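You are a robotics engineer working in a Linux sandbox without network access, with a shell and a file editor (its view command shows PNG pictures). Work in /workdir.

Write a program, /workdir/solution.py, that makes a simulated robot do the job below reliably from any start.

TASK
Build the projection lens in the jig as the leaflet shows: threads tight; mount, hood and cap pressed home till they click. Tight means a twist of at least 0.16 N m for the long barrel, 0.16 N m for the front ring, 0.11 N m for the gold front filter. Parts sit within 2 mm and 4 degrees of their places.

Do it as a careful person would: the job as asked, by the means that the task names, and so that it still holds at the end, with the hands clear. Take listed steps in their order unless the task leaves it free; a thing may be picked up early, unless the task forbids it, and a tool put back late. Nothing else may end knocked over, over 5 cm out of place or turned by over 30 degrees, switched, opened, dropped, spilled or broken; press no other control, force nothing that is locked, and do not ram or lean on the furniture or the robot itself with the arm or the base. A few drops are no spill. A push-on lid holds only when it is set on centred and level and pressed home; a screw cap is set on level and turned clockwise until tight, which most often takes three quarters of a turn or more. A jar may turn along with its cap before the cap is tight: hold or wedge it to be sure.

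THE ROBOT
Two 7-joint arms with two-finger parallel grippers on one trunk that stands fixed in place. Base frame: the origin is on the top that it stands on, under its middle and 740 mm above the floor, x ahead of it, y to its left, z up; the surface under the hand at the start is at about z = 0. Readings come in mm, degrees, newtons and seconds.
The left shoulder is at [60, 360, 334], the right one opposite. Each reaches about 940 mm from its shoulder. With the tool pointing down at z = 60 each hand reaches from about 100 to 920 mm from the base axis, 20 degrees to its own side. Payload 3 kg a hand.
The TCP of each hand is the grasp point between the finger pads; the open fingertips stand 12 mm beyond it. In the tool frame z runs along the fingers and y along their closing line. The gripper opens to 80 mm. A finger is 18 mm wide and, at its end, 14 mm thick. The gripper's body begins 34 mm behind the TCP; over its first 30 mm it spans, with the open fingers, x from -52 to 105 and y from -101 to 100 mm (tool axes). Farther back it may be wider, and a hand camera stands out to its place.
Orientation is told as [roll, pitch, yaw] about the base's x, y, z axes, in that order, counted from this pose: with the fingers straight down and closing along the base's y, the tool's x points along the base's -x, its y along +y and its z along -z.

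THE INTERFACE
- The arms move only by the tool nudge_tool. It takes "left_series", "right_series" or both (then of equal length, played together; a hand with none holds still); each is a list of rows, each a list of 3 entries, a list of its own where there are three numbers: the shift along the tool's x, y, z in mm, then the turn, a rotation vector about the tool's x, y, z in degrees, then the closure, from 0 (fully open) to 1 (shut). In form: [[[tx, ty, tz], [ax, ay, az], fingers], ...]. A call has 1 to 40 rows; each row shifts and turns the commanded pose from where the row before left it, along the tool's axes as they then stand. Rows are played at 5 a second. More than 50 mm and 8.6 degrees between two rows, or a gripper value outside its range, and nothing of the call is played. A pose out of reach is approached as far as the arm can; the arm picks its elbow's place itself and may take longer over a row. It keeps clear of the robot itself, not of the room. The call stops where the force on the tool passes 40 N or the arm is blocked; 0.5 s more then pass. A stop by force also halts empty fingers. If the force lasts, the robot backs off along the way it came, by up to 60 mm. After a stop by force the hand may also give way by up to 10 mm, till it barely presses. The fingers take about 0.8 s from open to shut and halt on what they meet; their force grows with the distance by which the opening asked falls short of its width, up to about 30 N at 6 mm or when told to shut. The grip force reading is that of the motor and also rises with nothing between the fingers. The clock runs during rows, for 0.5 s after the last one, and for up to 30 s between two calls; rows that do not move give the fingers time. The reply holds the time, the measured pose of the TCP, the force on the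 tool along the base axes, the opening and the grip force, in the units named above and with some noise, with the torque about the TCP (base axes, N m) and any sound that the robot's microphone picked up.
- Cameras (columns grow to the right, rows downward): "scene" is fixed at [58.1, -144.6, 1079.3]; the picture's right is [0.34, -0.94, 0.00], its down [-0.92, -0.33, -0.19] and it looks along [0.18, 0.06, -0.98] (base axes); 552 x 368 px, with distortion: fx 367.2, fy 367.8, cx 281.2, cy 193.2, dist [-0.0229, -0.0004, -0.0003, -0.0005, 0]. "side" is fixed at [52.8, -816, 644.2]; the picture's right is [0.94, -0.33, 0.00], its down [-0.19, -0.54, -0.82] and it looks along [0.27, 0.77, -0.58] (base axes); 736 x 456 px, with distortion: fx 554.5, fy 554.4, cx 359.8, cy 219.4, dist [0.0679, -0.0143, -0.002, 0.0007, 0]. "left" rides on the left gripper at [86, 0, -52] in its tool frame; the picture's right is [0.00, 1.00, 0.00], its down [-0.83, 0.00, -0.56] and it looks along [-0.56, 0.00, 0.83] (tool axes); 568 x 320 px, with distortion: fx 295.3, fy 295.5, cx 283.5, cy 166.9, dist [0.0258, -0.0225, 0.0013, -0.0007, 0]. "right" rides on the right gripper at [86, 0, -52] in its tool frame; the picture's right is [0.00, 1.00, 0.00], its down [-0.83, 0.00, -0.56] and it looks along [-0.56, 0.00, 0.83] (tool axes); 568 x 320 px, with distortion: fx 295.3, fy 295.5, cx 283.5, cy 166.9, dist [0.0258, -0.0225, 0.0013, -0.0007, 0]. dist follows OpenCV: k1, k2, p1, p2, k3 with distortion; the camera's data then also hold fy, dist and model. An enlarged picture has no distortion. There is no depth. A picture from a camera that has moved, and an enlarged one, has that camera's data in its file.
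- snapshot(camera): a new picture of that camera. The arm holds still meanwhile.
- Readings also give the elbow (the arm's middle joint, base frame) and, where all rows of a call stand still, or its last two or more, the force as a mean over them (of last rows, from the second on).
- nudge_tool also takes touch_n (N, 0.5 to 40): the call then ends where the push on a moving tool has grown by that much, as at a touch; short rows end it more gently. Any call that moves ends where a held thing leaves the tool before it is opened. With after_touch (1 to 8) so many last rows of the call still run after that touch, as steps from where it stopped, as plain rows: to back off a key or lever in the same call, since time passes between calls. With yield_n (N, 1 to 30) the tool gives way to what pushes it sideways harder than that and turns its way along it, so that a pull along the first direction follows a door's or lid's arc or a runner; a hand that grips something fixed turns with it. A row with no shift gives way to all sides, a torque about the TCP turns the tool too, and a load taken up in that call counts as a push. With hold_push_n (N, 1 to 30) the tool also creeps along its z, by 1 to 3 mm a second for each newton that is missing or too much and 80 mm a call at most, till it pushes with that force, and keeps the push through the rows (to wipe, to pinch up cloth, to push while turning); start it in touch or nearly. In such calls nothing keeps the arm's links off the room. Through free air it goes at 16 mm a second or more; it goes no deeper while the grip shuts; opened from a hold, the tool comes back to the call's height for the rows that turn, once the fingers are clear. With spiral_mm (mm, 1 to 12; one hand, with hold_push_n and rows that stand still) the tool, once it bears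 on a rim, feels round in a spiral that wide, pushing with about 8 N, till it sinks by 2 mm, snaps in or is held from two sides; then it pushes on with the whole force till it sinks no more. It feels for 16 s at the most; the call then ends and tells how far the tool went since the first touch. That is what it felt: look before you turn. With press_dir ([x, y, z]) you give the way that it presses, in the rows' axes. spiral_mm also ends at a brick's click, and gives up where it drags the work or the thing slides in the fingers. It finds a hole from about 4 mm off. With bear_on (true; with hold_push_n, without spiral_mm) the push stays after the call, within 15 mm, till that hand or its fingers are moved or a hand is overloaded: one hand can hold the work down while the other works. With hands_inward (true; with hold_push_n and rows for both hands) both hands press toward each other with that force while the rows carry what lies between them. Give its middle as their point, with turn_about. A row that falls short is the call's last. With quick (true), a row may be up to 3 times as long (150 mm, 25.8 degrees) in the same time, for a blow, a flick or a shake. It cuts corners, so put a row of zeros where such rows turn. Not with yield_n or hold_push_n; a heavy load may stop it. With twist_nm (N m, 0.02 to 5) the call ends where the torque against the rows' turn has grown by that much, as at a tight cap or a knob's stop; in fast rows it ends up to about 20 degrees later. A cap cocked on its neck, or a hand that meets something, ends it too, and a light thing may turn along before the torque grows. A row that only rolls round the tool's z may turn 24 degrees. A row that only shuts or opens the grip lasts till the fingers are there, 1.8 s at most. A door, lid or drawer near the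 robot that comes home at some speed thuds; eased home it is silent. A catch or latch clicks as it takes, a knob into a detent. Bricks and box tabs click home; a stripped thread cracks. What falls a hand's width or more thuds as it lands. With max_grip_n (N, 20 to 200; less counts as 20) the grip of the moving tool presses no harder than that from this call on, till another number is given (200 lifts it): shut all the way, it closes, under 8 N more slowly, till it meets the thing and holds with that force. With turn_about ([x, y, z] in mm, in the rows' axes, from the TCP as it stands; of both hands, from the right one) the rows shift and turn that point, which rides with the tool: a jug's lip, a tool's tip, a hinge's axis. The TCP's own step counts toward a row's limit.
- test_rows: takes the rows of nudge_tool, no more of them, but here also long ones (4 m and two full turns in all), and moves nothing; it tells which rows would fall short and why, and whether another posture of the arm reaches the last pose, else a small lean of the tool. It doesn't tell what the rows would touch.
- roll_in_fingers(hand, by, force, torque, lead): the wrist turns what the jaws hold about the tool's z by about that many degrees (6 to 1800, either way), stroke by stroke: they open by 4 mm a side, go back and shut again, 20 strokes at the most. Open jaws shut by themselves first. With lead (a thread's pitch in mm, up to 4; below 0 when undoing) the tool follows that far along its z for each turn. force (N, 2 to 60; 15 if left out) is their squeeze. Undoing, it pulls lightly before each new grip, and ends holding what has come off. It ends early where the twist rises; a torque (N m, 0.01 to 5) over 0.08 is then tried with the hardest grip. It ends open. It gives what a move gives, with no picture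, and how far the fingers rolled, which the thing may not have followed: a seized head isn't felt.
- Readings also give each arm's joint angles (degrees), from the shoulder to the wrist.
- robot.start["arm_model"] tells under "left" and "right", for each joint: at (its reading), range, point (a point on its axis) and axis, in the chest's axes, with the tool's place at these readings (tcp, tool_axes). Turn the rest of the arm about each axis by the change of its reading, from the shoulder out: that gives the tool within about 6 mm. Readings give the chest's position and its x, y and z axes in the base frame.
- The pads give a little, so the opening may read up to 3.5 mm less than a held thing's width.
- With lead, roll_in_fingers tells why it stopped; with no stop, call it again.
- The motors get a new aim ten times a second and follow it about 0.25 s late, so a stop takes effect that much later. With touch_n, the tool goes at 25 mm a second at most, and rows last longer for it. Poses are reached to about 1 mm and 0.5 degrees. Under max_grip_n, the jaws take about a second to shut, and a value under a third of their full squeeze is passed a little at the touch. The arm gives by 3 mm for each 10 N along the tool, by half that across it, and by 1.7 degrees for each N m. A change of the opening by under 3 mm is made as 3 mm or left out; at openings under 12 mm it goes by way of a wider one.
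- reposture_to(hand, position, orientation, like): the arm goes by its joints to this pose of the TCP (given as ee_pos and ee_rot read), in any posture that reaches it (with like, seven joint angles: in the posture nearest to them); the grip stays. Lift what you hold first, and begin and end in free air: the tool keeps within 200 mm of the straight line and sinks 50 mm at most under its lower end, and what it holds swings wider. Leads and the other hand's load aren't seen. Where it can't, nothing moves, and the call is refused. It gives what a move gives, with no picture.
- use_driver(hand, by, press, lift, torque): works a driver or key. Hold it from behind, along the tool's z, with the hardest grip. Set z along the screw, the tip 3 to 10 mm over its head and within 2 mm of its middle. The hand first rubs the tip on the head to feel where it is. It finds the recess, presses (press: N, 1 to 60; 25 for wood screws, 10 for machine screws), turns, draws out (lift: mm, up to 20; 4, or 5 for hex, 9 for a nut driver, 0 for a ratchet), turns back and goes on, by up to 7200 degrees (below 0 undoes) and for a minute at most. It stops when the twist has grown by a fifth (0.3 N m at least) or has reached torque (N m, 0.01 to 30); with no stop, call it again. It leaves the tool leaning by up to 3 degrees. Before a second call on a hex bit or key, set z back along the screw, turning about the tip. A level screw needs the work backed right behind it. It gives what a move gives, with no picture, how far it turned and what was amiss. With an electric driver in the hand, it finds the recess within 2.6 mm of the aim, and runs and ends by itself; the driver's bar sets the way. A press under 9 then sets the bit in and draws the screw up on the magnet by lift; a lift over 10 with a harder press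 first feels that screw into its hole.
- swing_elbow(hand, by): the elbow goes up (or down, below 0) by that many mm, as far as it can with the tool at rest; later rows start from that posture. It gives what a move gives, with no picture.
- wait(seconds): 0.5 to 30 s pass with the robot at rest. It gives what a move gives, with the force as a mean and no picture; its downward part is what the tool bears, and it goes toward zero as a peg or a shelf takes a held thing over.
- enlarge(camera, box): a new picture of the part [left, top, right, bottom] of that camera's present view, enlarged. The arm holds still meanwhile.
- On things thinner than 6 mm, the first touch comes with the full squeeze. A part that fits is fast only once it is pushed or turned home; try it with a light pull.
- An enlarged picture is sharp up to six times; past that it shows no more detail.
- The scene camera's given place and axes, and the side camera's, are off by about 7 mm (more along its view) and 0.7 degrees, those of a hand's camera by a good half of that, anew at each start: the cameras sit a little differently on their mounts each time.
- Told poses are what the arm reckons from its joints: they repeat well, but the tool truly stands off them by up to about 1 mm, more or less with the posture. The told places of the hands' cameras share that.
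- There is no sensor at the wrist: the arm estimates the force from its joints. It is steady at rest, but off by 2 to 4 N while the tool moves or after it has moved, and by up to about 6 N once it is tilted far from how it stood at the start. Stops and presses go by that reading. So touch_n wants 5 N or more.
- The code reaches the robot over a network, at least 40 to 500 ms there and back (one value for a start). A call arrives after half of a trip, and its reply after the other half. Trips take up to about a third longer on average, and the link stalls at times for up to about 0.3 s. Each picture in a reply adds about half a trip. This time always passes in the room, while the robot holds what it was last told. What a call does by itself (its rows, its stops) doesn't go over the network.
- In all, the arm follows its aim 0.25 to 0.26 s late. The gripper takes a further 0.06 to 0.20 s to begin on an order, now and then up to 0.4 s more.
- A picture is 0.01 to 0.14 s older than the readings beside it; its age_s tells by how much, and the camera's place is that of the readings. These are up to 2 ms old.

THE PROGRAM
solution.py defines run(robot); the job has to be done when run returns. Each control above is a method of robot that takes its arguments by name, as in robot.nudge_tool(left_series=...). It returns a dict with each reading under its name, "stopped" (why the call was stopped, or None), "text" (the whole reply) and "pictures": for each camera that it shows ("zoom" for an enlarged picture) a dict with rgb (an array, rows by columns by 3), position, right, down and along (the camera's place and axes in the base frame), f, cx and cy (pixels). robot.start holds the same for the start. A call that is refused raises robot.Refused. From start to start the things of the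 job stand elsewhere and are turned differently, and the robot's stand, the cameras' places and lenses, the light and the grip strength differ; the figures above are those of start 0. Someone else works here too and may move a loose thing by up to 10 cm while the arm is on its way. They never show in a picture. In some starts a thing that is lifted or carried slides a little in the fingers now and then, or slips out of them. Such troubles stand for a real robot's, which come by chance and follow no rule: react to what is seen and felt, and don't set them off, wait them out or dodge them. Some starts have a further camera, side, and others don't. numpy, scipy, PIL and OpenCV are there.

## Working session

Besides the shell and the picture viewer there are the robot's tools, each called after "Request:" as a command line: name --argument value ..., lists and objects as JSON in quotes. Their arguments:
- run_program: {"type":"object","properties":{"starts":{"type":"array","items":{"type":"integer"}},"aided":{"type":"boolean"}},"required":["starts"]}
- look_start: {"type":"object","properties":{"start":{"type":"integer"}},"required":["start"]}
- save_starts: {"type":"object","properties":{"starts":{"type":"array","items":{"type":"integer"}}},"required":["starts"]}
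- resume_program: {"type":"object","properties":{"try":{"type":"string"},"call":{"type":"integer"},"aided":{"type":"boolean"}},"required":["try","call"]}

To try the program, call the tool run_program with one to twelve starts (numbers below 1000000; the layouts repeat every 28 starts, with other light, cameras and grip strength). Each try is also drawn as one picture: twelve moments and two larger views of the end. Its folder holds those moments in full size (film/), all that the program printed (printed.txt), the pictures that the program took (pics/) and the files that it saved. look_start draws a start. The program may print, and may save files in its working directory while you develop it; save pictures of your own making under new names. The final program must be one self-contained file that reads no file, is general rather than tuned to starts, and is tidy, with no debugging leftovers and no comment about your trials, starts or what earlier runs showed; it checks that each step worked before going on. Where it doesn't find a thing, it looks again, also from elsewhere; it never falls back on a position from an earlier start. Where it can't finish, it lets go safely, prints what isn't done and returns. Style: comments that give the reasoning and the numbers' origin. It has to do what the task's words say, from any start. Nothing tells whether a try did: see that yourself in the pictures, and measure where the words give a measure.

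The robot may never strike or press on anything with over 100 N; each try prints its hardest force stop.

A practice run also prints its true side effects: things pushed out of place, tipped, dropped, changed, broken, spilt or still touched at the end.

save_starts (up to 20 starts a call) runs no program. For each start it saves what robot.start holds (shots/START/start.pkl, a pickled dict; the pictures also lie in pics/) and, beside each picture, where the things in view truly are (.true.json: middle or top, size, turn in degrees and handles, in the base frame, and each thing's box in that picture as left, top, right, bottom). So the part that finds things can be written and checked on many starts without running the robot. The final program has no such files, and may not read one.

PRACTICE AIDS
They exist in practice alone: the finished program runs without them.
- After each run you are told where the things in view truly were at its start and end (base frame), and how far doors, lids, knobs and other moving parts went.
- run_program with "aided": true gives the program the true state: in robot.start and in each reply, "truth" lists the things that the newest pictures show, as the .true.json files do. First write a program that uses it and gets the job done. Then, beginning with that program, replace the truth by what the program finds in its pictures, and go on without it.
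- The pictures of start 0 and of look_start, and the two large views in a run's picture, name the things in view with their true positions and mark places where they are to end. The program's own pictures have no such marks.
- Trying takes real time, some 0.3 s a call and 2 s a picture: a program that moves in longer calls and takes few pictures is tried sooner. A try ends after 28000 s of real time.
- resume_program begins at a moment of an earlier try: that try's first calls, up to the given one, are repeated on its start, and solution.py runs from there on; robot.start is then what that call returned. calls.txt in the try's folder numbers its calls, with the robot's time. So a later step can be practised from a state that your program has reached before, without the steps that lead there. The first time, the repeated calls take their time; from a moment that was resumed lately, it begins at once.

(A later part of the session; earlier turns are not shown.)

Request:
run_program --starts '[246,247,248,249,250,251,252,253,254,255,256,257]'

```text
start 246: the program ran to its end; ended at 727 s after 623 calls; force stops 0; side effects: none; picture: runs/062_start246/film.png
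truly, at the start (base frame, mm): gold lens cell middle [360.0, 181.0, 8.0], turned -77.0 degrees; spacer ring middle [458.0, 105.0, 7.0], turned 69.0 degrees; red lens cell middle [310.0, 416.0, 8.0], turned 165.0 degrees; aperture stop middle [175.0, 100.0, 7.0], turned -46.0 degrees; green lens cell middle [432.0, 247.0, 8.0], turned -33.0 degrees; spacer ring middle [282.0, 25.0, 7.0], turned 1.0 degrees; blue lens cell middle [496.0, -68.0, 8.0], turned -60.0 degrees; aperture ring middle [181.0, -161.0, 8.0], turned -88.0 degrees; orange trim ring middle [174.0, -298.0, 6.0], turned 74.0 degrees; ribbed focus ring middle [519.0, -240.0, 22.0], turned -174.0 degrees; square lens mount middle [233.0, 251.0, 10.0], turned 110.0 degrees; long barrel middle [491.0, -378.0, 25.0], turned 177.0 degrees; front ring middle [314.0, -248.0, 10.0], turned 12.0 degrees; gold front filter middle [430.0, -289.0, 7.0], turned 48.0 degrees; lens hood middle [475.0, -148.0, 14.0], turned -85.0 degrees; white lens cap middle [376.0, -410.0, 8.0], turned 56.0 degrees
truly, at the end (base frame, mm): gold lens cell middle [391.0, -20.0, 34.0], turned -134.0 degrees; spacer ring middle [390.0, -20.0, 88.0], turned 6.0 degrees; red lens cell middle [391.0, -20.0, 56.0], turned 62.0 degrees; aperture stop middle [391.0, -20.0, 67.0], turned -66.0 degrees; green lens cell middle [390.0, -20.0, 77.0], turned -119.0 degrees; spacer ring middle [391.0, -20.0, 45.0], turned -71.0 degrees; blue lens cell middle [390.0, -20.0, 99.0], turned -45.0 degrees; aperture ring middle [181.0, -161.0, 8.0], turned -88.0 degrees; ribbed focus ring middle [519.0, -240.0, 22.0], turned -174.0 degrees; square lens mount middle [390.0, -20.0, 20.0], turned 0.0 degrees; long barrel middle [459.0, -120.0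, 25.0], turned -46.0 degrees; front ring middle [314.0, -248.0, 10.0], turned 12.0 degrees; gold front filter middle [430.0, -289.0, 7.0], turned 48.0 degrees; lens hood middle [496.0, -161.0, 14.0], turned -89.0 degrees; white lens cap middle [376.0, -410.0, 8.0], turned 56.0 degrees
the left arm was stopped: out of reach; looking again
neither hand can get at the long barrel; looking again
neither hand can get at the lens hood; looking again
neither hand can get at the long barrel; looking again
neither hand can get at the lens hood; looking again
neither hand can get at the long barrel; looking again
neither hand can get at the lens hood; looking again
neither hand can get at the long barrel; looking again
Stopped: the long barrel could not be put on.
Not done: long barrel, aperture ring, orange trim ring, focus ring, front ring, gold front filter, lens hood, white cap.

start 247: the program ran to its end; ended at 1759 s after 1146 calls; force stops 0; side effects: none; picture: runs/062_start247/film.png
truly, at the start (base frame, mm): gold lens cell middle [290.0, -45.0, 8.0], turned 1.0 degrees; spacer ring middle [301.0, 96.0, 7.0], turned 70.0 degrees; red lens cell middle [138.0, 55.0, 8.0], turned 165.0 degrees; aperture stop middle [426.0, 99.0, 7.0], turned -133.0 degrees; green lens cell middle [393.0, -9.0, 8.0], turned 102.0 degrees; spacer ring middle [515.0, -166.0, 7.0], turned -8.0 degrees; blue lens cell middle [502.0, -20.0, 8.0], turned -24.0 degrees; aperture ring middle [190.0, -326.0, 8.0], turned 67.0 degrees; orange trim ring middle [613.0, -527.0, 6.0], turned 74.0 degrees; ribbed focus ring middle [532.0, -437.0, 22.0], turned 43.0 degrees; square lens mount middle [169.0, -29.0, 10.0], turned 5.0 degrees; long barrel middle [468.0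, -278.0, 25.0], turned 7.0 degrees; front ring middle [343.0, -291.0, 10.0], turned -106.0 degrees; gold front filter middle [314.0, -410.0, 7.0], turned -58.0 degrees; lens hood middle [267.0, -130.0, 14.0], turned 171.0 degrees; white lens cap middle [320.0, -544.0, 8.0], turned 105.0 degrees
truly, at the end (base frame, mm): gold lens cell middle [390.0, -120.0, 34.0], turned -65.0 degrees; spacer ring middle [390.0, -120.0, 88.0], turned 10.0 degrees; red lens cell middle [390.0, -120.0, 56.0], turned 89.0 degrees; aperture stop middle [390.0, -120.0, 67.0], turned -166.0 degrees; green lens cell middle [390.0, -119.0, 77.0], turned 48.0 degrees; spacer ring middle [390.0, -120.0, 45.0], turned -5.0 degrees; blue lens cell middle [390.0, -120.0, 99.0], turned -163.0 degrees; aperture ring middle [389.0, -120.0, 35.0], turned 28.0 degrees; ribbed focus ring middle [391.0, -120.0, 76.0], turned 50.0 degrees; square lens mount middle [390.0, -120.0, 20.0], turned -90.0 degrees; long barrel middle [390.0, -120.0, 65.0], turned -110.0 degrees; front ring middle [390.0, -120.0, 109.0], turned -133.0 degrees; gold front filter middle [390.0, -120.0, 123.0], turned -43.0 degrees; lens hood middle [390.0, -120.0, 134.0], turned 64.0 degrees; white lens cap middle [390.0, -120.0, 149.0], turned 161.0 degrees
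the square mount is not where it was seen; looking again
the hand did not get down to the red cell; looking again
the orange trim ring catches 61.1 mm above its place; looking again
the focus ring is no longer in the hand; looking again
The lens is built.

start 248: the program ran to its end; ended at 1160 s after 599 calls; force stops 0; side effects: none; picture: runs/062_start248/film.png
truly, at the start (base frame, mm): gold lens cell middle [370.0, 145.0, 8.0], turned 13.0 degrees; spacer ring middle [237.0, -9.0, 7.0], turned 99.0 degrees; red lens cell middle [189.0, 105.0, 8.0], turned 134.0 degrees; aperture stop middle [408.0, 222.0, 7.0], turned 8.0 degrees; green lens cell middle [207.0, 339.0, 8.0], turned -62.0 degrees; spacer ring middle [403.0, 343.0, 7.0], turned -22.0 degrees; blue lens cell middle [460.0, -96.0, 8.0], turned 74.0 degrees; aperture ring middle [456.0, 70.0, 8.0], turned -47.0 degrees; orange trim ring middle [93.0, -62.0, 6.0], turned 101.0 degrees; ribbed focus ring middle [323.0, -157.0, 22.0], turned -41.0 degrees; square lens mount middle [318.0, 248.0, 10.0], turned 14.0 degrees; long barrel middle [445.0, -230.0, 25.0], turned -104.0 degrees; front ring middle [160.0, -252.0, 10.0], turned 78.0 degrees; gold front filter middle [244.0, -253.0, 7.0], turned 33.0 degrees; lens hood middle [331.0, -287.0, 14.0], turned -168.0 degrees; white lens cap middle [560.0, -326.0, 8.0], turned 126.0 degrees
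truly, at the end (base frame, mm): gold lens cell middle [340.0, 30.0, 34.0], turned -36.0 degrees; spacer ring middle [340.0, 30.0, 45.0], turned -21.0 degrees; red lens cell middle [340.0, 30.0, 56.0], turned 108.0 degrees; aperture stop middle [340.0, 30.0, 67.0], turned -58.0 degrees; green lens cell middle [340.0, 30.0, 77.0], turned -121.0 degrees; spacer ring middle [340.0, 30.0, 88.0], turned -106.0 degrees; blue lens cell middle [340.0, 30.0, 99.0], turned -36.0 degrees; aperture ring middle [340.0, 30.0, 35.0], turned -175.0 degrees; orange trim ring middle [340.0, 30.0, 49.0], turned 16.0 degrees; ribbed focus ring middle [340.0, 30.0, 76.0], turned -62.0 degrees; square lens mount middle [340.0, 30.0, 20.0], turned -90.0 degrees; long barrel middle [340.0, 30.0, 65.0], turned -17.0 degrees; front ring middle [340.0, 30.0, 109.0], turned -5.0 degrees; gold front filter middle [340.0, 30.0, 123.0], turned 41.0 degrees; lens hood middle [340.0, 30.0, 134.0], turned -162.0 degrees; white lens cap middle [340.0, 30.0, 149.0], turned 140.0 degrees
The lens is built.

start 249: the program ran to its end; ended at 1185 s after 786 calls; force stops 0; side effects: none; picture: runs/062_start249/film.png
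truly, at the start (base frame, mm): gold lens cell middle [511.0, 192.0, 8.0], turned -63.0 degrees; spacer ring middle [349.0, 92.0, 7.0], turned 8.0 degrees; red lens cell middle [468.0, 368.0, 8.0], turned -77.0 degrees; aperture stop middle [277.0, -137.0, 7.0], turned -17.0 degrees; green lens cell middle [309.0, 312.0, 8.0], turned 87.0 degrees; spacer ring middle [515.0, -18.0, 7.0], turned 58.0 degrees; blue lens cell middle [430.0, 153.0, 8.0], turned -141.0 degrees; aperture ring middle [230.0, -400.0, 8.0], turned -53.0 degrees; orange trim ring middle [145.0, -59.0, 6.0], turned 117.0 degrees; ribbed focus ring middle [501.0, -399.0, 22.0], turned 157.0 degrees; square lens mount middle [330.0, 201.0, 10.0], turned 80.0 degrees; long barrel middle [448.0, -156.0, 25.0], turned -6.0 degrees; front ring middle [523.0, -244.0, 10.0], turned -146.0 degrees; gold front filter middle [208.0, -309.0, 7.0], turned -89.0 degrees; lens hood middle [350.0, -429.0, 14.0], turned 12.0 degrees; white lens cap middle [348.0, -262.0, 8.0], turned -75.0 degrees
truly, at the end (base frame, mm): gold lens cell middle [390.0, -20.0, 34.0], turned -167.0 degrees; spacer ring middle [390.0, -20.0, 45.0], turned -32.0 degrees; red lens cell middle [390.0, -20.0, 56.0], turned -166.0 degrees; aperture stop middle [390.0, -20.0, 66.0], turned 59.0 degrees; spacer ring middle [390.0, -20.0, 88.0], turned -85.0 degrees; aperture ring middle [390.0, -20.0, 35.0], turned -70.0 degrees; orange trim ring middle [390.0, -21.0, 49.0], turned 22.0 degrees; ribbed focus ring middle [390.0, -20.0, 76.0], turned 166.0 degrees; square lens mount middle [390.0, -20.0, 20.0], turned 1.0 degrees; long barrel middle [390.0, -20.0, 65.0], turned -47.0 degrees; front ring middle [390.0, -20.0, 109.0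], turned -164.0 degrees; gold front filter middle [390.0, -20.0, 123.0], turned -124.0 degrees; lens hood middle [390.0, -20.0, 134.0], turned 34.0 degrees; white lens cap middle [390.0, -20.0, 149.0], turned -84.0 degrees
the aperture stop is not where it was seen; looking again
The lens is built.

start 250: the program ran to its end; ended at 2696 s after 1946 calls; force stops 0; side effects: none; picture: runs/062_start250/film.png
truly, at the start (base frame, mm): gold lens cell middle [100.0, -7.0, 8.0], turned -11.0 degrees; spacer ring middle [217.0, 245.0, 7.0], turned -36.0 degrees; red lens cell middle [310.0, 254.0, 8.0], turned -121.0 degrees; aperture stop middle [450.0, -6.0, 7.0], turned 102.0 degrees; green lens cell middle [443.0, 69.0, 8.0], turned -25.0 degrees; spacer ring middle [337.0, 111.0, 7.0], turned -104.0 degrees; blue lens cell middle [239.0, 125.0, 8.0], turned -131.0 degrees; aperture ring middle [211.0, 32.0, 8.0], turned 78.0 degrees; orange trim ring middle [233.0, -231.0, 6.0], turned 132.0 degrees; ribbed focus ring middle [521.0, -236.0, 22.0], turned -39.0 degrees; square lens mount middle [124.0, 128.0, 10.0], turned -35.0 degrees; long barrel middle [474.0, -419.0, 25.0], turned -5.0 degrees; front ring middle [138.0, -88.0, 10.0], turned -126.0 degrees; gold front filter middle [288.0, -148.0, 7.0], turned 96.0 degrees; lens hood middle [405.0, -210.0, 14.0], turned -25.0 degrees; white lens cap middle [312.0, -380.0, 8.0], turned -173.0 degrees
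truly, at the end (base frame, mm): gold lens cell middle [340.0, -20.0, 34.0], turned -86.0 degrees; spacer ring middle [340.0, -20.0, 88.0], turned -91.0 degrees; red lens cell middle [340.0, -20.0, 56.0], turned 177.0 degrees; aperture stop middle [340.0, -20.0, 66.0], turned -160.0 degrees; green lens cell middle [340.0, -20.0, 77.0], turned 33.0 degrees; spacer ring middle [340.0, -20.0, 45.0], turned -176.0 degrees; blue lens cell middle [340.0, -20.0, 99.0], turned -165.0 degrees; aperture ring middle [340.0, -20.0, 35.0], turned 1.0 degrees; orange trim ring middle [340.0, -20.0, 49.0], turned -40.0 degrees; ribbed focus ring middle [340.0, -20.0, 76.0], turned -48.0 degrees; square lens mount middle [340.0, -20.0, 20.0], turned 1.0 degrees; long barrel middle [340.0, -20.0, 65.0], turned -74.0 degrees; front ring middle [340.0, -20.0, 109.0], turned -160.0 degrees; gold front filter middle [340.0, -20.0, 123.0], turned 54.0 degrees; lens hood middle [340.0, -20.0, 134.0], turned -28.0 degrees; white lens cap middle [702.0, -225.0, 8.0], turned -111.0 degrees
the square mount catches 4.7 mm above its place; looking again
the square mount catches 3.0 mm above its place; looking again
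the square mount catches 3.3 mm above its place; looking again
the square mount catches 3.9 mm above its place; looking again
the square mount is not where it was seen; looking again
the square mount catches 4.1 mm above its place; looking again
the lens hood catches 5.9 mm above its place; looking again
the white cap is no longer in the hand; looking again
neither hand can get at the white cap; looking again
neither hand can get at the white cap; looking again
neither hand can get at the white cap; looking again
neither hand can get at the white cap; looking again
neither hand can get at the white cap; looking again
neither hand can get at the white cap; looking again
neither hand can get at the white cap; looking again
Stopped: the white cap could not be put on.
Not done: white cap.

start 251: the program ran to its end; ended at 1030 s after 512 calls; force stops 8, the hardest at 70 N; side effects: pl front is still touched; picture: runs/062_start251/film.png
truly, at the start (base frame, mm): gold lens cell middle [518.0, 2.0, 8.0], turned 148.0 degrees; spacer ring middle [334.0, 205.0, 7.0], turned -98.0 degrees; red lens cell middle [503.0, 224.0, 8.0], turned -52.0 degrees; aperture stop middle [265.0, 73.0, 7.0], turned -126.0 degrees; green lens cell middle [403.0, 356.0, 8.0], turned 143.0 degrees; spacer ring middle [500.0, 354.0, 7.0], turned 47.0 degrees; blue lens cell middle [227.0, 203.0, 8.0], turned -119.0 degrees; aperture ring middle [360.0, -54.0, 8.0], turned 51.0 degrees; orange trim ring middle [398.0, -252.0, 6.0], turned -35.0 degrees; ribbed focus ring middle [515.0, -120.0, 22.0], turned 18.0 degrees; square lens mount middle [552.0, 455.0, 10.0], turned 112.0 degrees; long barrel middle [494.0, -265.0, 25.0], turned -81.0 degrees; front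 ring middle [287.0, -244.0, 10.0], turned 22.0 degrees; gold front filter middle [343.0, -159.0, 7.0], turned -68.0 degrees; lens hood middle [507.0, 138.0, 14.0], turned -167.0 degrees; white lens cap middle [270.0, -72.0, 8.0], turned -81.0 degrees
truly, at the end (base frame, mm): gold lens cell middle [399.0, -63.0, 24.0], turned 83.0 degrees; spacer ring middle [400.0, -63.0, 35.0], turned -95.0 degrees; red lens cell middle [400.0, -63.0, 46.0], turned -124.0 degrees; aperture stop middle [400.0, -63.0, 57.0], turned -71.0 degrees; green lens cell middle [400.0, -63.0, 68.0], turned 96.0 degrees; spacer ring middle [400.0, -63.0, 79.0], turned 9.0 degrees; blue lens cell middle [401.0, -62.0, 90.0], turned -145.0 degrees; aperture ring middle [399.0, -62.0, 25.0], turned 58.0 degrees; orange trim ring middle [400.0, -63.0, 39.0], turned -13.0 degrees; ribbed focus ring middle [400.0, -63.0, 66.0], turned 52.0 degrees; square lens mount middle [399.0, -63.0, 10.0], turned 36.0 degrees; long barrel middle [400.0, -62.0, 55.0], turned -55.0 degrees; front ring middle [400.0, -62.0, 103.0], turned 31.0 degrees; gold front filter middle [343.0, -159.0, 7.0], turned -68.0 degrees; lens hood middle [507.0, 138.0, 14.0], turned -167.0 degrees; white lens cap middle [270.0, -72.0, 8.0], turned -81.0 degrees
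the focus ring is not where it was seen; looking again
the front ring is not seated; looking again
the right arm was stopped: stopped in row 10 (right hand): the force on the tool passed its limit at 70 N (the readings are from after the stop); the commanded pose is now the measured one; looking again
the right arm was stopped: stopped in row 4 (right hand): the force on the tool passed its limit at 56 N (the readings are from after the stop); the commanded pose is now the measured one; looking again
the right arm was stopped: stopped in row 3 (right hand): the force on the tool passed its limit at 50 N (the readings are from after the stop); the commanded pose is now the measured one; looking again
the right arm was stopped: stopped in row 3 (right hand): the force on the tool passed its limit at 47 N (the readings are from after the stop); the commanded pose is now the measured one; looking again
the right arm was stopped: stopped in row 3 (right hand): the force on the tool passed its limit at 48 N (the readings are from after the stop); the commanded pose is now the measured one; looking again
the right arm was stopped: stopped in row 3 (right hand): the force on the tool passed its limit at 56 N (the readings are from after the stop); the commanded pose is now the measured one; looking again
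the right arm was stopped: stopped in row 4 (right hand): the force on the tool passed its limit at 53 N (the readings are from after the stop); the commanded pose is now the measured one; looking again
Stopped: the front ring could not be put on.
Stopped: the right arm was stopped: stopped in row 3 (right hand): the force on the tool passed its limit at 49 N (the readings are from after the stop); the commanded pose is now the measured one.
Not done: front ring, gold front filter, lens hood, white cap.

start 252: the program ran to its end; ended at 1040 s after 696 calls; force stops 0; side effects: none; picture: runs/062_start252/film.png
truly, at the start (base frame, mm): gold lens cell middle [562.0, 285.0, 8.0], turned -54.0 degrees; spacer ring middle [241.0, 339.0, 7.0], turned -113.0 degrees; red lens cell middle [257.0, 126.0, 8.0], turned 122.0 degrees; aperture stop middle [426.0, 222.0, 7.0], turned 176.0 degrees; green lens cell middle [423.0, 120.0, 8.0], turned 1.0 degrees; spacer ring middle [449.0, 333.0, 7.0], turned -62.0 degrees; blue lens cell middle [501.0, 208.0, 8.0], turned -94.0 degrees; aperture ring middle [294.0, -163.0, 8.0], turned 2.0 degrees; orange trim ring middle [501.0, -157.0, 6.0], turned 3.0 degrees; ribbed focus ring middle [381.0, -413.0, 22.0], turned 17.0 degrees; square lens mount middle [336.0, 267.0, 10.0], turned 5.0 degrees; long barrel middle [129.0, -74.0, 25.0], turned 36.0 degrees; front ring middle [185.0, -275.0, 10.0], turned 172.0 degrees; gold front filter middle [402.0, -247.0, 7.0], turned -144.0 degrees; lens hood middle [617.0, -376.0, 14.0], turned 122.0 degrees; white lens cap middle [407.0, -155.0, 8.0], turned -84.0 degrees
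truly, at the end (base frame, mm): gold lens cell middle [390.0, -20.0, 34.0], turned -110.0 degrees; spacer ring middle [390.0, -20.0, 88.0], turned -176.0 degrees; red lens cell middle [390.0, -20.0, 56.0], turned 78.0 degrees; aperture stop middle [390.0, -20.0, 66.0], turned 106.0 degrees; green lens cell middle [390.0, -20.0, 77.0], turned -65.0 degrees; spacer ring middle [390.0, -20.0, 45.0], turned -147.0 degrees; blue lens cell middle [390.0, -20.0, 99.0], turned -160.0 degrees; aperture ring middle [390.0, -20.0, 35.0], turned -49.0 degrees; orange trim ring middle [390.0, -20.0, 49.0], turned 43.0 degrees; ribbed focus ring middle [390.0, -20.0, 76.0], turned 44.0 degrees; square lens mount middle [390.0, -20.0, 20.0], turned -89.0 degrees; long barrel middle [390.0, -20.0, 65.0], turned 118.0 degrees; front ring middle [390.0, -20.0, 109.0], turned 107.0 degrees; gold front filter middle [390.0, -20.0, 123.0], turned -162.0 degrees; lens hood middle [390.0, -20.0, 134.0], turned 109.0 degrees; white lens cap middle [390.0, -20.0, 149.0], turned -108.0 degrees
The lens is built.

start 253: the program ran to its end; ended at 1260 s after 643 calls; force stops 0; side effects: none; picture: runs/062_start253/film.png
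truly, at the start (base frame, mm): gold lens cell middle [499.0, -115.0, 8.0], turned 147.0 degrees; spacer ring middle [106.0, 223.0, 7.0], turned -19.0 degrees; red lens cell middle [331.0, 89.0, 8.0], turned -134.0 degrees; aperture stop middle [491.0, 0.0, 7.0], turned -178.0 degrees; green lens cell middle [342.0, 402.0, 8.0], turned -21.0 degrees; spacer ring middle [456.0, 147.0, 7.0], turned 116.0 degrees; blue lens cell middle [245.0, -42.0, 8.0], turned 14.0 degrees; aperture ring middle [183.0, -180.0, 8.0], turned -24.0 degrees; orange trim ring middle [404.0, -303.0, 6.0], turned 71.0 degrees; ribbed focus ring middle [373.0, -144.0, 22.0], turned -136.0 degrees; square lens mount middle [570.0, 256.0, 10.0], turned 143.0 degrees; long barrel middle [503.0, -316.0, 25.0], turned -79.0 degrees; front ring middle [277.0, -271.0, 10.0], turned -57.0 degrees; gold front filter middle [176.0, -31.0, 7.0], turned 6.0 degrees; lens hood middle [501.0, -205.0, 14.0], turned 34.0 degrees; white lens cap middle [332.0, -419.0, 8.0], turned 83.0 degrees
truly, at the end (base frame, mm): gold lens cell middle [390.0, -20.0, 34.0], turned 135.0 degrees; spacer ring middle [390.0, -20.0, 88.0], turned -45.0 degrees; red lens cell middle [390.0, -20.0, 56.0], turned -160.0 degrees; aperture stop middle [390.0, -20.0, 66.0], turned -139.0 degrees; green lens cell middle [390.0, -20.0, 77.0], turned -122.0 degrees; spacer ring middle [390.0, -19.0, 45.0], turned 84.0 degrees; blue lens cell middle [390.0, -20.0, 99.0], turned -76.0 degrees; aperture ring middle [390.0, -20.0, 35.0], turned -48.0 degrees; orange trim ring middle [390.0, -19.0, 49.0], turned 50.0 degrees; ribbed focus ring middle [390.0, -20.0, 76.0], turned -160.0 degrees; square lens mount middle [390.0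, -20.0, 20.0], turned 91.0 degrees; long barrel middle [390.0, -20.0, 65.0], turned -89.0 degrees; front ring middle [390.0, -20.0, 109.0], turned -140.0 degrees; gold front filter middle [390.0, -20.0, 123.0], turned -17.0 degrees; lens hood middle [390.0, -20.0, 134.0], turned 51.0 degrees; white lens cap middle [390.0, -20.0, 149.0], turned 45.0 degrees
the gold cell is not where it was seen; looking again
there is no clear way for the right arm; looking again
The lens is built.

start 254: the program ran to its end; ended at 1004 s after 529 calls; force stops 0; side effects: none; picture: runs/062_start254/film.png
truly, at the start (base frame, mm): gold lens cell middle [334.0, 260.0, 8.0], turned 49.0 degrees; spacer ring middle [300.0, 43.0, 7.0], turned -113.0 degrees; red lens cell middle [272.0, -70.0, 8.0], turned 149.0 degrees; aperture stop middle [251.0, 298.0, 7.0], turned 6.0 degrees; green lens cell middle [320.0, 173.0, 8.0], turned 71.0 degrees; spacer ring middle [467.0, 265.0, 7.0], turned -29.0 degrees; blue lens cell middle [490.0, 97.0, 8.0], turned 140.0 degrees; aperture ring middle [440.0, -295.0, 8.0], turned 68.0 degrees; orange trim ring middle [516.0, -76.0, 6.0], turned -52.0 degrees; ribbed focus ring middle [433.0, -179.0, 22.0], turned 81.0 degrees; square lens mount middle [242.0, 124.0, 10.0], turned -159.0 degrees; long barrel middle [224.0, -256.0, 25.0], turned -50.0 degrees; front ring middle [277.0, -150.0, 10.0], turned 73.0 degrees; gold front filter middle [188.0, -72.0, 7.0], turned 124.0 degrees; lens hood middle [421.0, -456.0, 14.0], turned -10.0 degrees; white lens cap middle [564.0, -344.0, 8.0], turned -102.0 degrees
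truly, at the end (base frame, mm): gold lens cell middle [390.0, -20.0, 34.0], turned -30.0 degrees; spacer ring middle [390.0, -20.0, 45.0], turned 139.0 degrees; red lens cell middle [390.0, -20.0, 56.0], turned 143.0 degrees; aperture stop middle [390.0, -20.0, 67.0], turned -67.0 degrees; green lens cell middle [390.0, -20.0, 77.0], turned 9.0 degrees; spacer ring middle [390.0, -20.0, 88.0], turned -97.0 degrees; blue lens cell middle [390.0, -20.0, 99.0], turned 30.0 degrees; aperture ring middle [390.0, -20.0, 35.0], turned 48.0 degrees; orange trim ring middle [390.0, -20.0, 49.0], turned -24.0 degrees; ribbed focus ring middle [390.0, -20.0, 76.0], turned 63.0 degrees; square lens mount middle [390.0, -20.0, 20.0], turned -179.0 degrees; long barrel middle [390.0, -20.0, 65.0], turned -90.0 degrees; front ring middle [390.0, -20.0, 109.0], turned 26.0 degrees; gold front filter middle [390.0, -20.0, 123.0], turned 62.0 degrees; lens hood middle [390.0, -20.0, 134.0], turned 17.0 degrees; white lens cap middle [390.0, -20.0, 149.0], turned -91.0 degrees
The lens is built.

start 255: the program ran to its end; ended at 1475 s after 753 calls; force stops 0; side effects: none; picture: runs/062_start255/film.png
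truly, at the start (base frame, mm): gold lens cell middle [291.0, 167.0, 8.0], turned 32.0 degrees; spacer ring middle [400.0, 173.0, 7.0], turned 25.0 degrees; red lens cell middle [254.0, 7.0, 8.0], turned 144.0 degrees; aperture stop middle [257.0, 266.0, 7.0], turned 164.0 degrees; green lens cell middle [383.0, 329.0, 8.0], turned -102.0 degrees; spacer ring middle [439.0, 261.0, 7.0], turned 88.0 degrees; blue lens cell middle [504.0, 30.0, 8.0], turned 18.0 degrees; aperture ring middle [167.0, -90.0, 8.0], turned 89.0 degrees; orange trim ring middle [282.0, -128.0, 6.0], turned -177.0 degrees; ribbed focus ring middle [513.0, -77.0, 22.0], turned 171.0 degrees; square lens mount middle [180.0, 159.0, 10.0], turned 131.0 degrees; long barrel middle [552.0, -369.0, 25.0], turned -132.0 degrees; front ring middle [396.0, -149.0, 10.0], turned -87.0 degrees; gold front filter middle [414.0, -260.0, 7.0], turned -73.0 degrees; lens hood middle [164.0, -257.0, 14.0], turned -29.0 degrees; white lens cap middle [320.0, -379.0, 8.0], turned -55.0 degrees
truly, at the end (base frame, mm): gold lens cell middle [390.0, -20.0, 34.0], turned -4.0 degrees; spacer ring middle [390.0, -20.0, 45.0], turned -31.0 degrees; red lens cell middle [390.0, -20.0, 56.0], turned 153.0 degrees; aperture stop middle [390.0, -20.0, 67.0], turned 86.0 degrees; green lens cell middle [390.0, -20.0, 77.0], turned 177.0 degrees; spacer ring middle [390.0, -20.0, 88.0], turned 27.0 degrees; blue lens cell middle [390.0, -20.0, 99.0], turned -106.0 degrees; aperture ring middle [390.0, -20.0, 35.0], turned 9.0 degrees; orange trim ring middle [390.0, -20.0, 49.0], turned 132.0 degrees; ribbed focus ring middle [390.0, -20.0, 76.0], turned -145.0 degrees; square lens mount middle [390.0, -20.0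, 20.0], turned 90.0 degrees; front ring middle [390.0, -20.0, 109.0], turned -122.0 degrees; gold front filter middle [390.0, -20.0, 123.0], turned -91.0 degrees; lens hood middle [390.0, -20.0, 134.0], turned 176.0 degrees; white lens cap middle [390.0, -20.0, 149.0], turned -34.0 degrees
the square mount is not where it was seen; looking again
the white cap catches 8.8 mm above its place; looking again
the white cap catches 4.5 mm above its place; looking again
The lens is built.

start 256: the program ran to its end; ended at 1217 s after 842 calls; force stops 0; side effects: none; picture: runs/062_start256/film.png
truly, at the start (base frame, mm): gold lens cell middle [292.0, 384.0, 8.0], turned -88.0 degrees; spacer ring middle [361.0, 271.0, 7.0], turned 135.0 degrees; red lens cell middle [329.0, -128.0, 8.0], turned 174.0 degrees; aperture stop middle [255.0, 59.0, 7.0], turned 134.0 degrees; green lens cell middle [350.0, 177.0, 8.0], turned 80.0 degrees; spacer ring middle [465.0, 77.0, 7.0], turned -150.0 degrees; blue lens cell middle [104.0, 160.0, 8.0], turned -92.0 degrees; aperture ring middle [222.0, 203.0, 8.0], turned -171.0 degrees; orange trim ring middle [389.0, -219.0, 6.0], turned 148.0 degrees; ribbed focus ring middle [507.0, -30.0, 22.0], turned -56.0 degrees; square lens mount middle [210.0, -66.0, 10.0], turned 91.0 degrees; long barrel middle [623.0, -316.0, 25.0], turned -176.0 degrees; front ring middle [288.0, -213.0, 10.0], turned -137.0 degrees; gold front filter middle [395.0, -325.0, 7.0], turned 138.0 degrees; lens hood middle [489.0, -149.0, 14.0], turned -174.0 degrees; white lens cap middle [173.0, -201.0, 8.0], turned 36.0 degrees
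truly, at the end (base frame, mm): gold lens cell middle [390.0, -20.0, 34.0], turned -108.0 degrees; spacer ring middle [390.0, -20.0, 88.0], turned 65.0 degrees; red lens cell middle [390.0, -20.0, 56.0], turned 136.0 degrees; aperture stop middle [390.0, -20.0, 67.0], turned 91.0 degrees; green lens cell middle [390.0, -20.0, 77.0], turned 20.0 degrees; spacer ring middle [390.0, -20.0, 45.0], turned 170.0 degrees; blue lens cell middle [390.0, -20.0, 99.0], turned -170.0 degrees; aperture ring middle [390.0, -20.0, 35.0], turned 114.0 degrees; orange trim ring middle [390.0, -20.0, 49.0], turned 111.0 degrees; ribbed focus ring middle [390.0, -19.0, 76.0], turned -37.0 degrees; square lens mount middle [390.0, -20.0, 20.0], turned 0.0 degrees; long barrel middle [390.0, -20.0, 65.0], turned -86.0 degrees; front ring middle [390.0, -20.0, 109.0], turned -167.0 degrees; gold front filter middle [390.0, -20.0, 123.0], turned 140.0 degrees; lens hood middle [390.0, -20.0, 134.0], turned -147.0 degrees; white lens cap middle [390.0, -20.0, 149.0], turned 27.0 degrees
The lens is built.

start 257: the program ran to its end; ended at 1015 s after 511 calls; force stops 0; side effects: none; picture: runs/062_start257/film.png
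truly, at the start (base frame, mm): gold lens cell middle [229.0, -87.0, 8.0], turned -90.0 degrees; spacer ring middle [562.0, 160.0, 7.0], turned 148.0 degrees; red lens cell middle [430.0, 59.0, 8.0], turned 163.0 degrees; aperture stop middle [375.0, -4.0, 7.0], turned 90.0 degrees; green lens cell middle [523.0, 35.0, 8.0], turned 75.0 degrees; spacer ring middle [349.0, 310.0, 7.0], turned -61.0 degrees; blue lens cell middle [191.0, -150.0, 8.0], turned -160.0 degrees; aperture ring middle [520.0, -321.0, 8.0], turned 0.0 degrees; orange trim ring middle [269.0, -203.0, 6.0], turned -150.0 degrees; ribbed focus ring middle [503.0, -149.0, 22.0], turned -88.0 degrees; square lens mount middle [314.0, 176.0, 10.0], turned -9.0 degrees; long barrel middle [550.0, -536.0, 25.0], turned -131.0 degrees; front ring middle [451.0, -503.0, 10.0], turned -92.0 degrees; gold front filter middle [285.0, -371.0, 7.0], turned -166.0 degrees; lens hood middle [432.0, -339.0, 14.0], turned 39.0 degrees; white lens cap middle [328.0, -467.0, 8.0], turned -133.0 degrees
truly, at the end (base frame, mm): gold lens cell middle [390.0, -120.0, 34.0], turned -139.0 degrees; spacer ring middle [390.0, -120.0, 45.0], turned 74.0 degrees; red lens cell middle [390.0, -120.0, 56.0], turned 122.0 degrees; aperture stop middle [390.0, -120.0, 66.0], turned 39.0 degrees; green lens cell middle [390.0, -120.0, 77.0], turned -61.0 degrees; spacer ring middle [390.0, -120.0, 88.0], turned -137.0 degrees; blue lens cell middle [390.0, -120.0, 99.0], turned 177.0 degrees; aperture ring middle [390.0, -120.0, 35.0], turned 31.0 degrees; orange trim ring middle [390.0, -119.0, 49.0], turned 170.0 degrees; ribbed focus ring middle [390.0, -120.0, 76.0], turned -115.0 degrees; square lens mount middle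 [390.0, -120.0, 20.0], turned -89.0 degrees; long barrel middle [390.0, -120.0, 65.0], turned -97.0 degrees; front ring middle [390.0, -120.0, 109.0], turned -91.0 degrees; gold front filter middle [390.0, -120.0, 123.0], turned 164.0 degrees; lens hood middle [390.0, -120.0, 134.0], turned 35.0 degrees; white lens cap middle [390.0, -120.0, 149.0], turned -118.0 degrees
The lens is built.
```

```bash
cd /workdir; cp -r dev old/dev_062; ls runs/062_start251/pics | tail -24 | tr '\n' ' '; tail -62 runs/062_start251/calls.txt | awk '{printf "%s:%s:%s ",$1,$2,substr($4,1,4)}'; python3 - <<'EOF'
import cv2,glob,numpy as np
f=sorted(x for x in glob.glob('/workdir/runs/062_start251/pics/*.png'))
print([x.split('/')[-1] for x in f[-8:]])
ims=[cv2.resize(cv2.imread(x),(480,270)) for x in f[-6:]]
cv2.imwrite('/workdir/pics/a.png',np.vstack([np.hstack(ims[:3]),np.hstack(ims[3:])]))
EOF
```

```text
492_zoom.json 492_zoom.png 493_zoom.json 493_zoom.png 494_zoom.json 494_zoom.png 500_zoom.json 500_zoom.png 503_zoom.json 503_zoom.png 506_zoom.json 506_zoom.png 509_zoom.json 509_zoom.png 512_zoom.json 512_zoom.png 530_zoom.json 530_zoom.png 533_zoom.json 533_zoom.png 544_zoom.json 544_zoom.png 548_zoom.json 548_zoom.png 451:909.9:nudg 452:910.4:enla 453:911.1:test 454:915.2:nudg 455:915.7:enla 456:919.6:test 457:925.4:nudg 458:925.9:enla 459:927.6:nudg 460:931.5:nudg 461:933.6:nudg 462:935.3:nudg 463:935.8:test 464:939.1:nudg 465:940.7:nudg 466:949.7:nudg 467:955.2:nudg 468:956.6:nudg 469:958.0:nudg 470:959.5:nudg 471:961.4:nudg 472:963.8:nudg 473:965.2:nudg 474:967.0:nudg 475:967.4:enla 476:968.5:test 477:972.4:nudg 478:972.9:enla 479:974.5:nudg 480:978.1:nudg 481:980.0:nudg 482:981.6:nudg 483:982.2:test 484:986.6:nudg 485:988.3:nudg 486:992.0:nudg 487:993.4:nudg 488:995.1:nudg 489:995.5:enla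 490:997.2:nudg 491:1000.2:nudg 492:1000.6:enla 493:1003.9:nudg 494:1007.2:nudg 495:1009.5:nudg 496:1011.9:nudg 497:1012.4:test 498:1015.5:nudg 499:1016.0:test 500:1017.6:nudg 501:1018.1:test 502:1019.6:nudg 503:1020.2:test 504:1021.8:nudg 505:1022.3:test 506:1023.9:nudg 507:1024.4:test 508:1025.9:nudg 509:1026.4:test 510:1028.0:nudg 511:1028.5:test 512:1030.1:nudg ['503_zoom.png', '506_zoom.png', '509_zoom.png', '512_zoom.png', '530_zoom.png', '533_zoom.png', '544_zoom.png', '548_zoom.png']
```

View /workdir/pics/a.png

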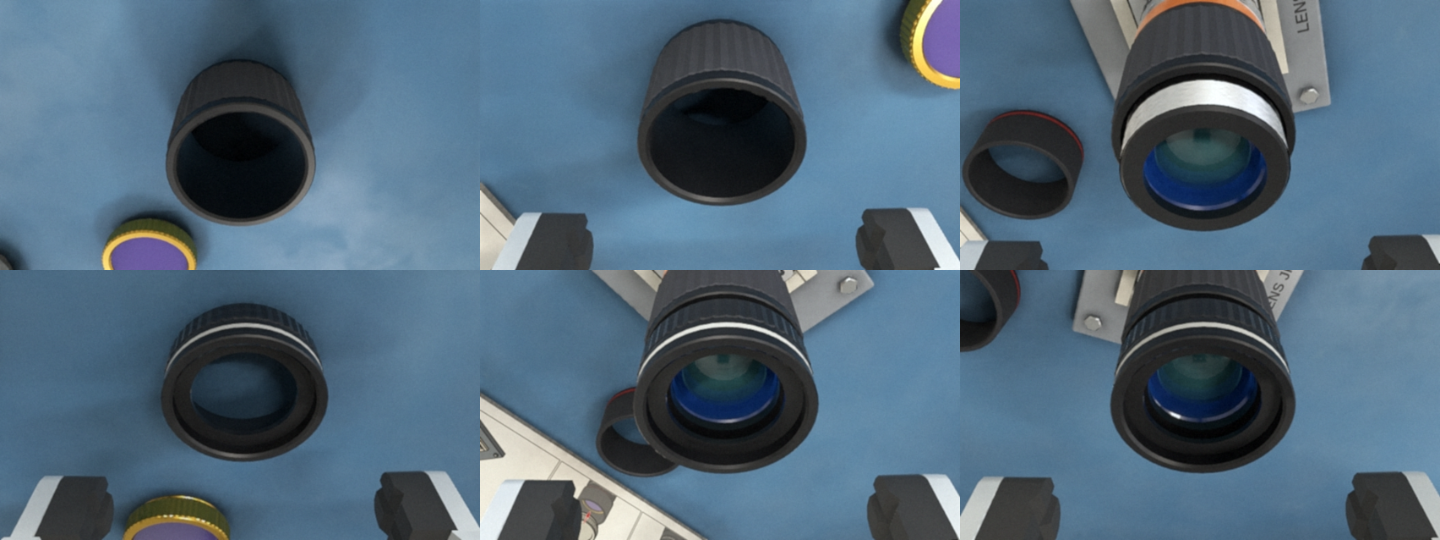

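```bash
cd /workdir; ls; ls dev; wc -l solution.py dev/p*.py; cat dev/build.sh; ls runs | tail -20
```

```text
__pycache__
cal.pkl
cal2.pkl
dev
e33.npy
log.txt
old
pics
runs
shots
solution.py
start0
t10.py
t11.py
t12.py
t13.py
t14.py
t15.py
t16.py
t17.py
t18.py
t6.py
t7.py
t8.py
t9.py
base0.py
brief.sh
build.sh
check.py
cut.sh
edit.py
ev.sh
hard.txt
layouts.pkl
mk.sh
off.py
p0_head.py
p1_parts.py
p2_motion.py
p3_vision.py
p4_survey.py
p4b_stray.py
p5_job.py
sheet.py
shots.py
st.sh
t19.py
t20.py
t21.py
t22.py
t23.py
t24.py
t25.py
t26.py
t27.py
t28.py
t29.py
t30.py
t31.py
t32.py
t33.py
t34.py
t35.py
t36.py
t37.py
t38.py
t39.py
t40.py
t41.py
t42.py
t43.py
t44.py
t45.py
tail.py
tmp_consts.py
vis0.py
x_a.py
x_b.py
x_b0.py
x_c.py
x_common.py
x_d.py
x_d1.py
x_d2.py
x_e.py
x_f.py
x_g.py
x_g0.py
x_h.py
x_i.py
x_m.py
x_pop.py
x_r0.py
x_r1.py
x_s.py
  1691 solution.py
    22 dev/p0_head.py
    90 dev/p1_parts.py
   345 dev/p2_motion.py
   144 dev/p3_vision.py
   274 dev/p4_survey.py
   132 dev/p4b_stray.py
   684 dev/p5_job.py
  3382 total
#!/bin/sh
# build.sh [extra files] -> solution.py
cd /workdir/dev; cat p0_head.py p1_parts.py p2_motion.py p3_vision.py p4_survey.py p4b_stray.py p5_job.py "$@" > ../solution.py; python3 -m py_compile ../solution.py; wc -l ../solution.py
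python3 /workdir/dev/check.py
060_start239
060_start240
060_start241
060_start242
060_start243
060_start244
060_start245
061_start244
062_start246
062_start247
062_start248
062_start249
062_start250
062_start251
062_start252
062_start253
062_start254
062_start255
062_start256
062_start257
```

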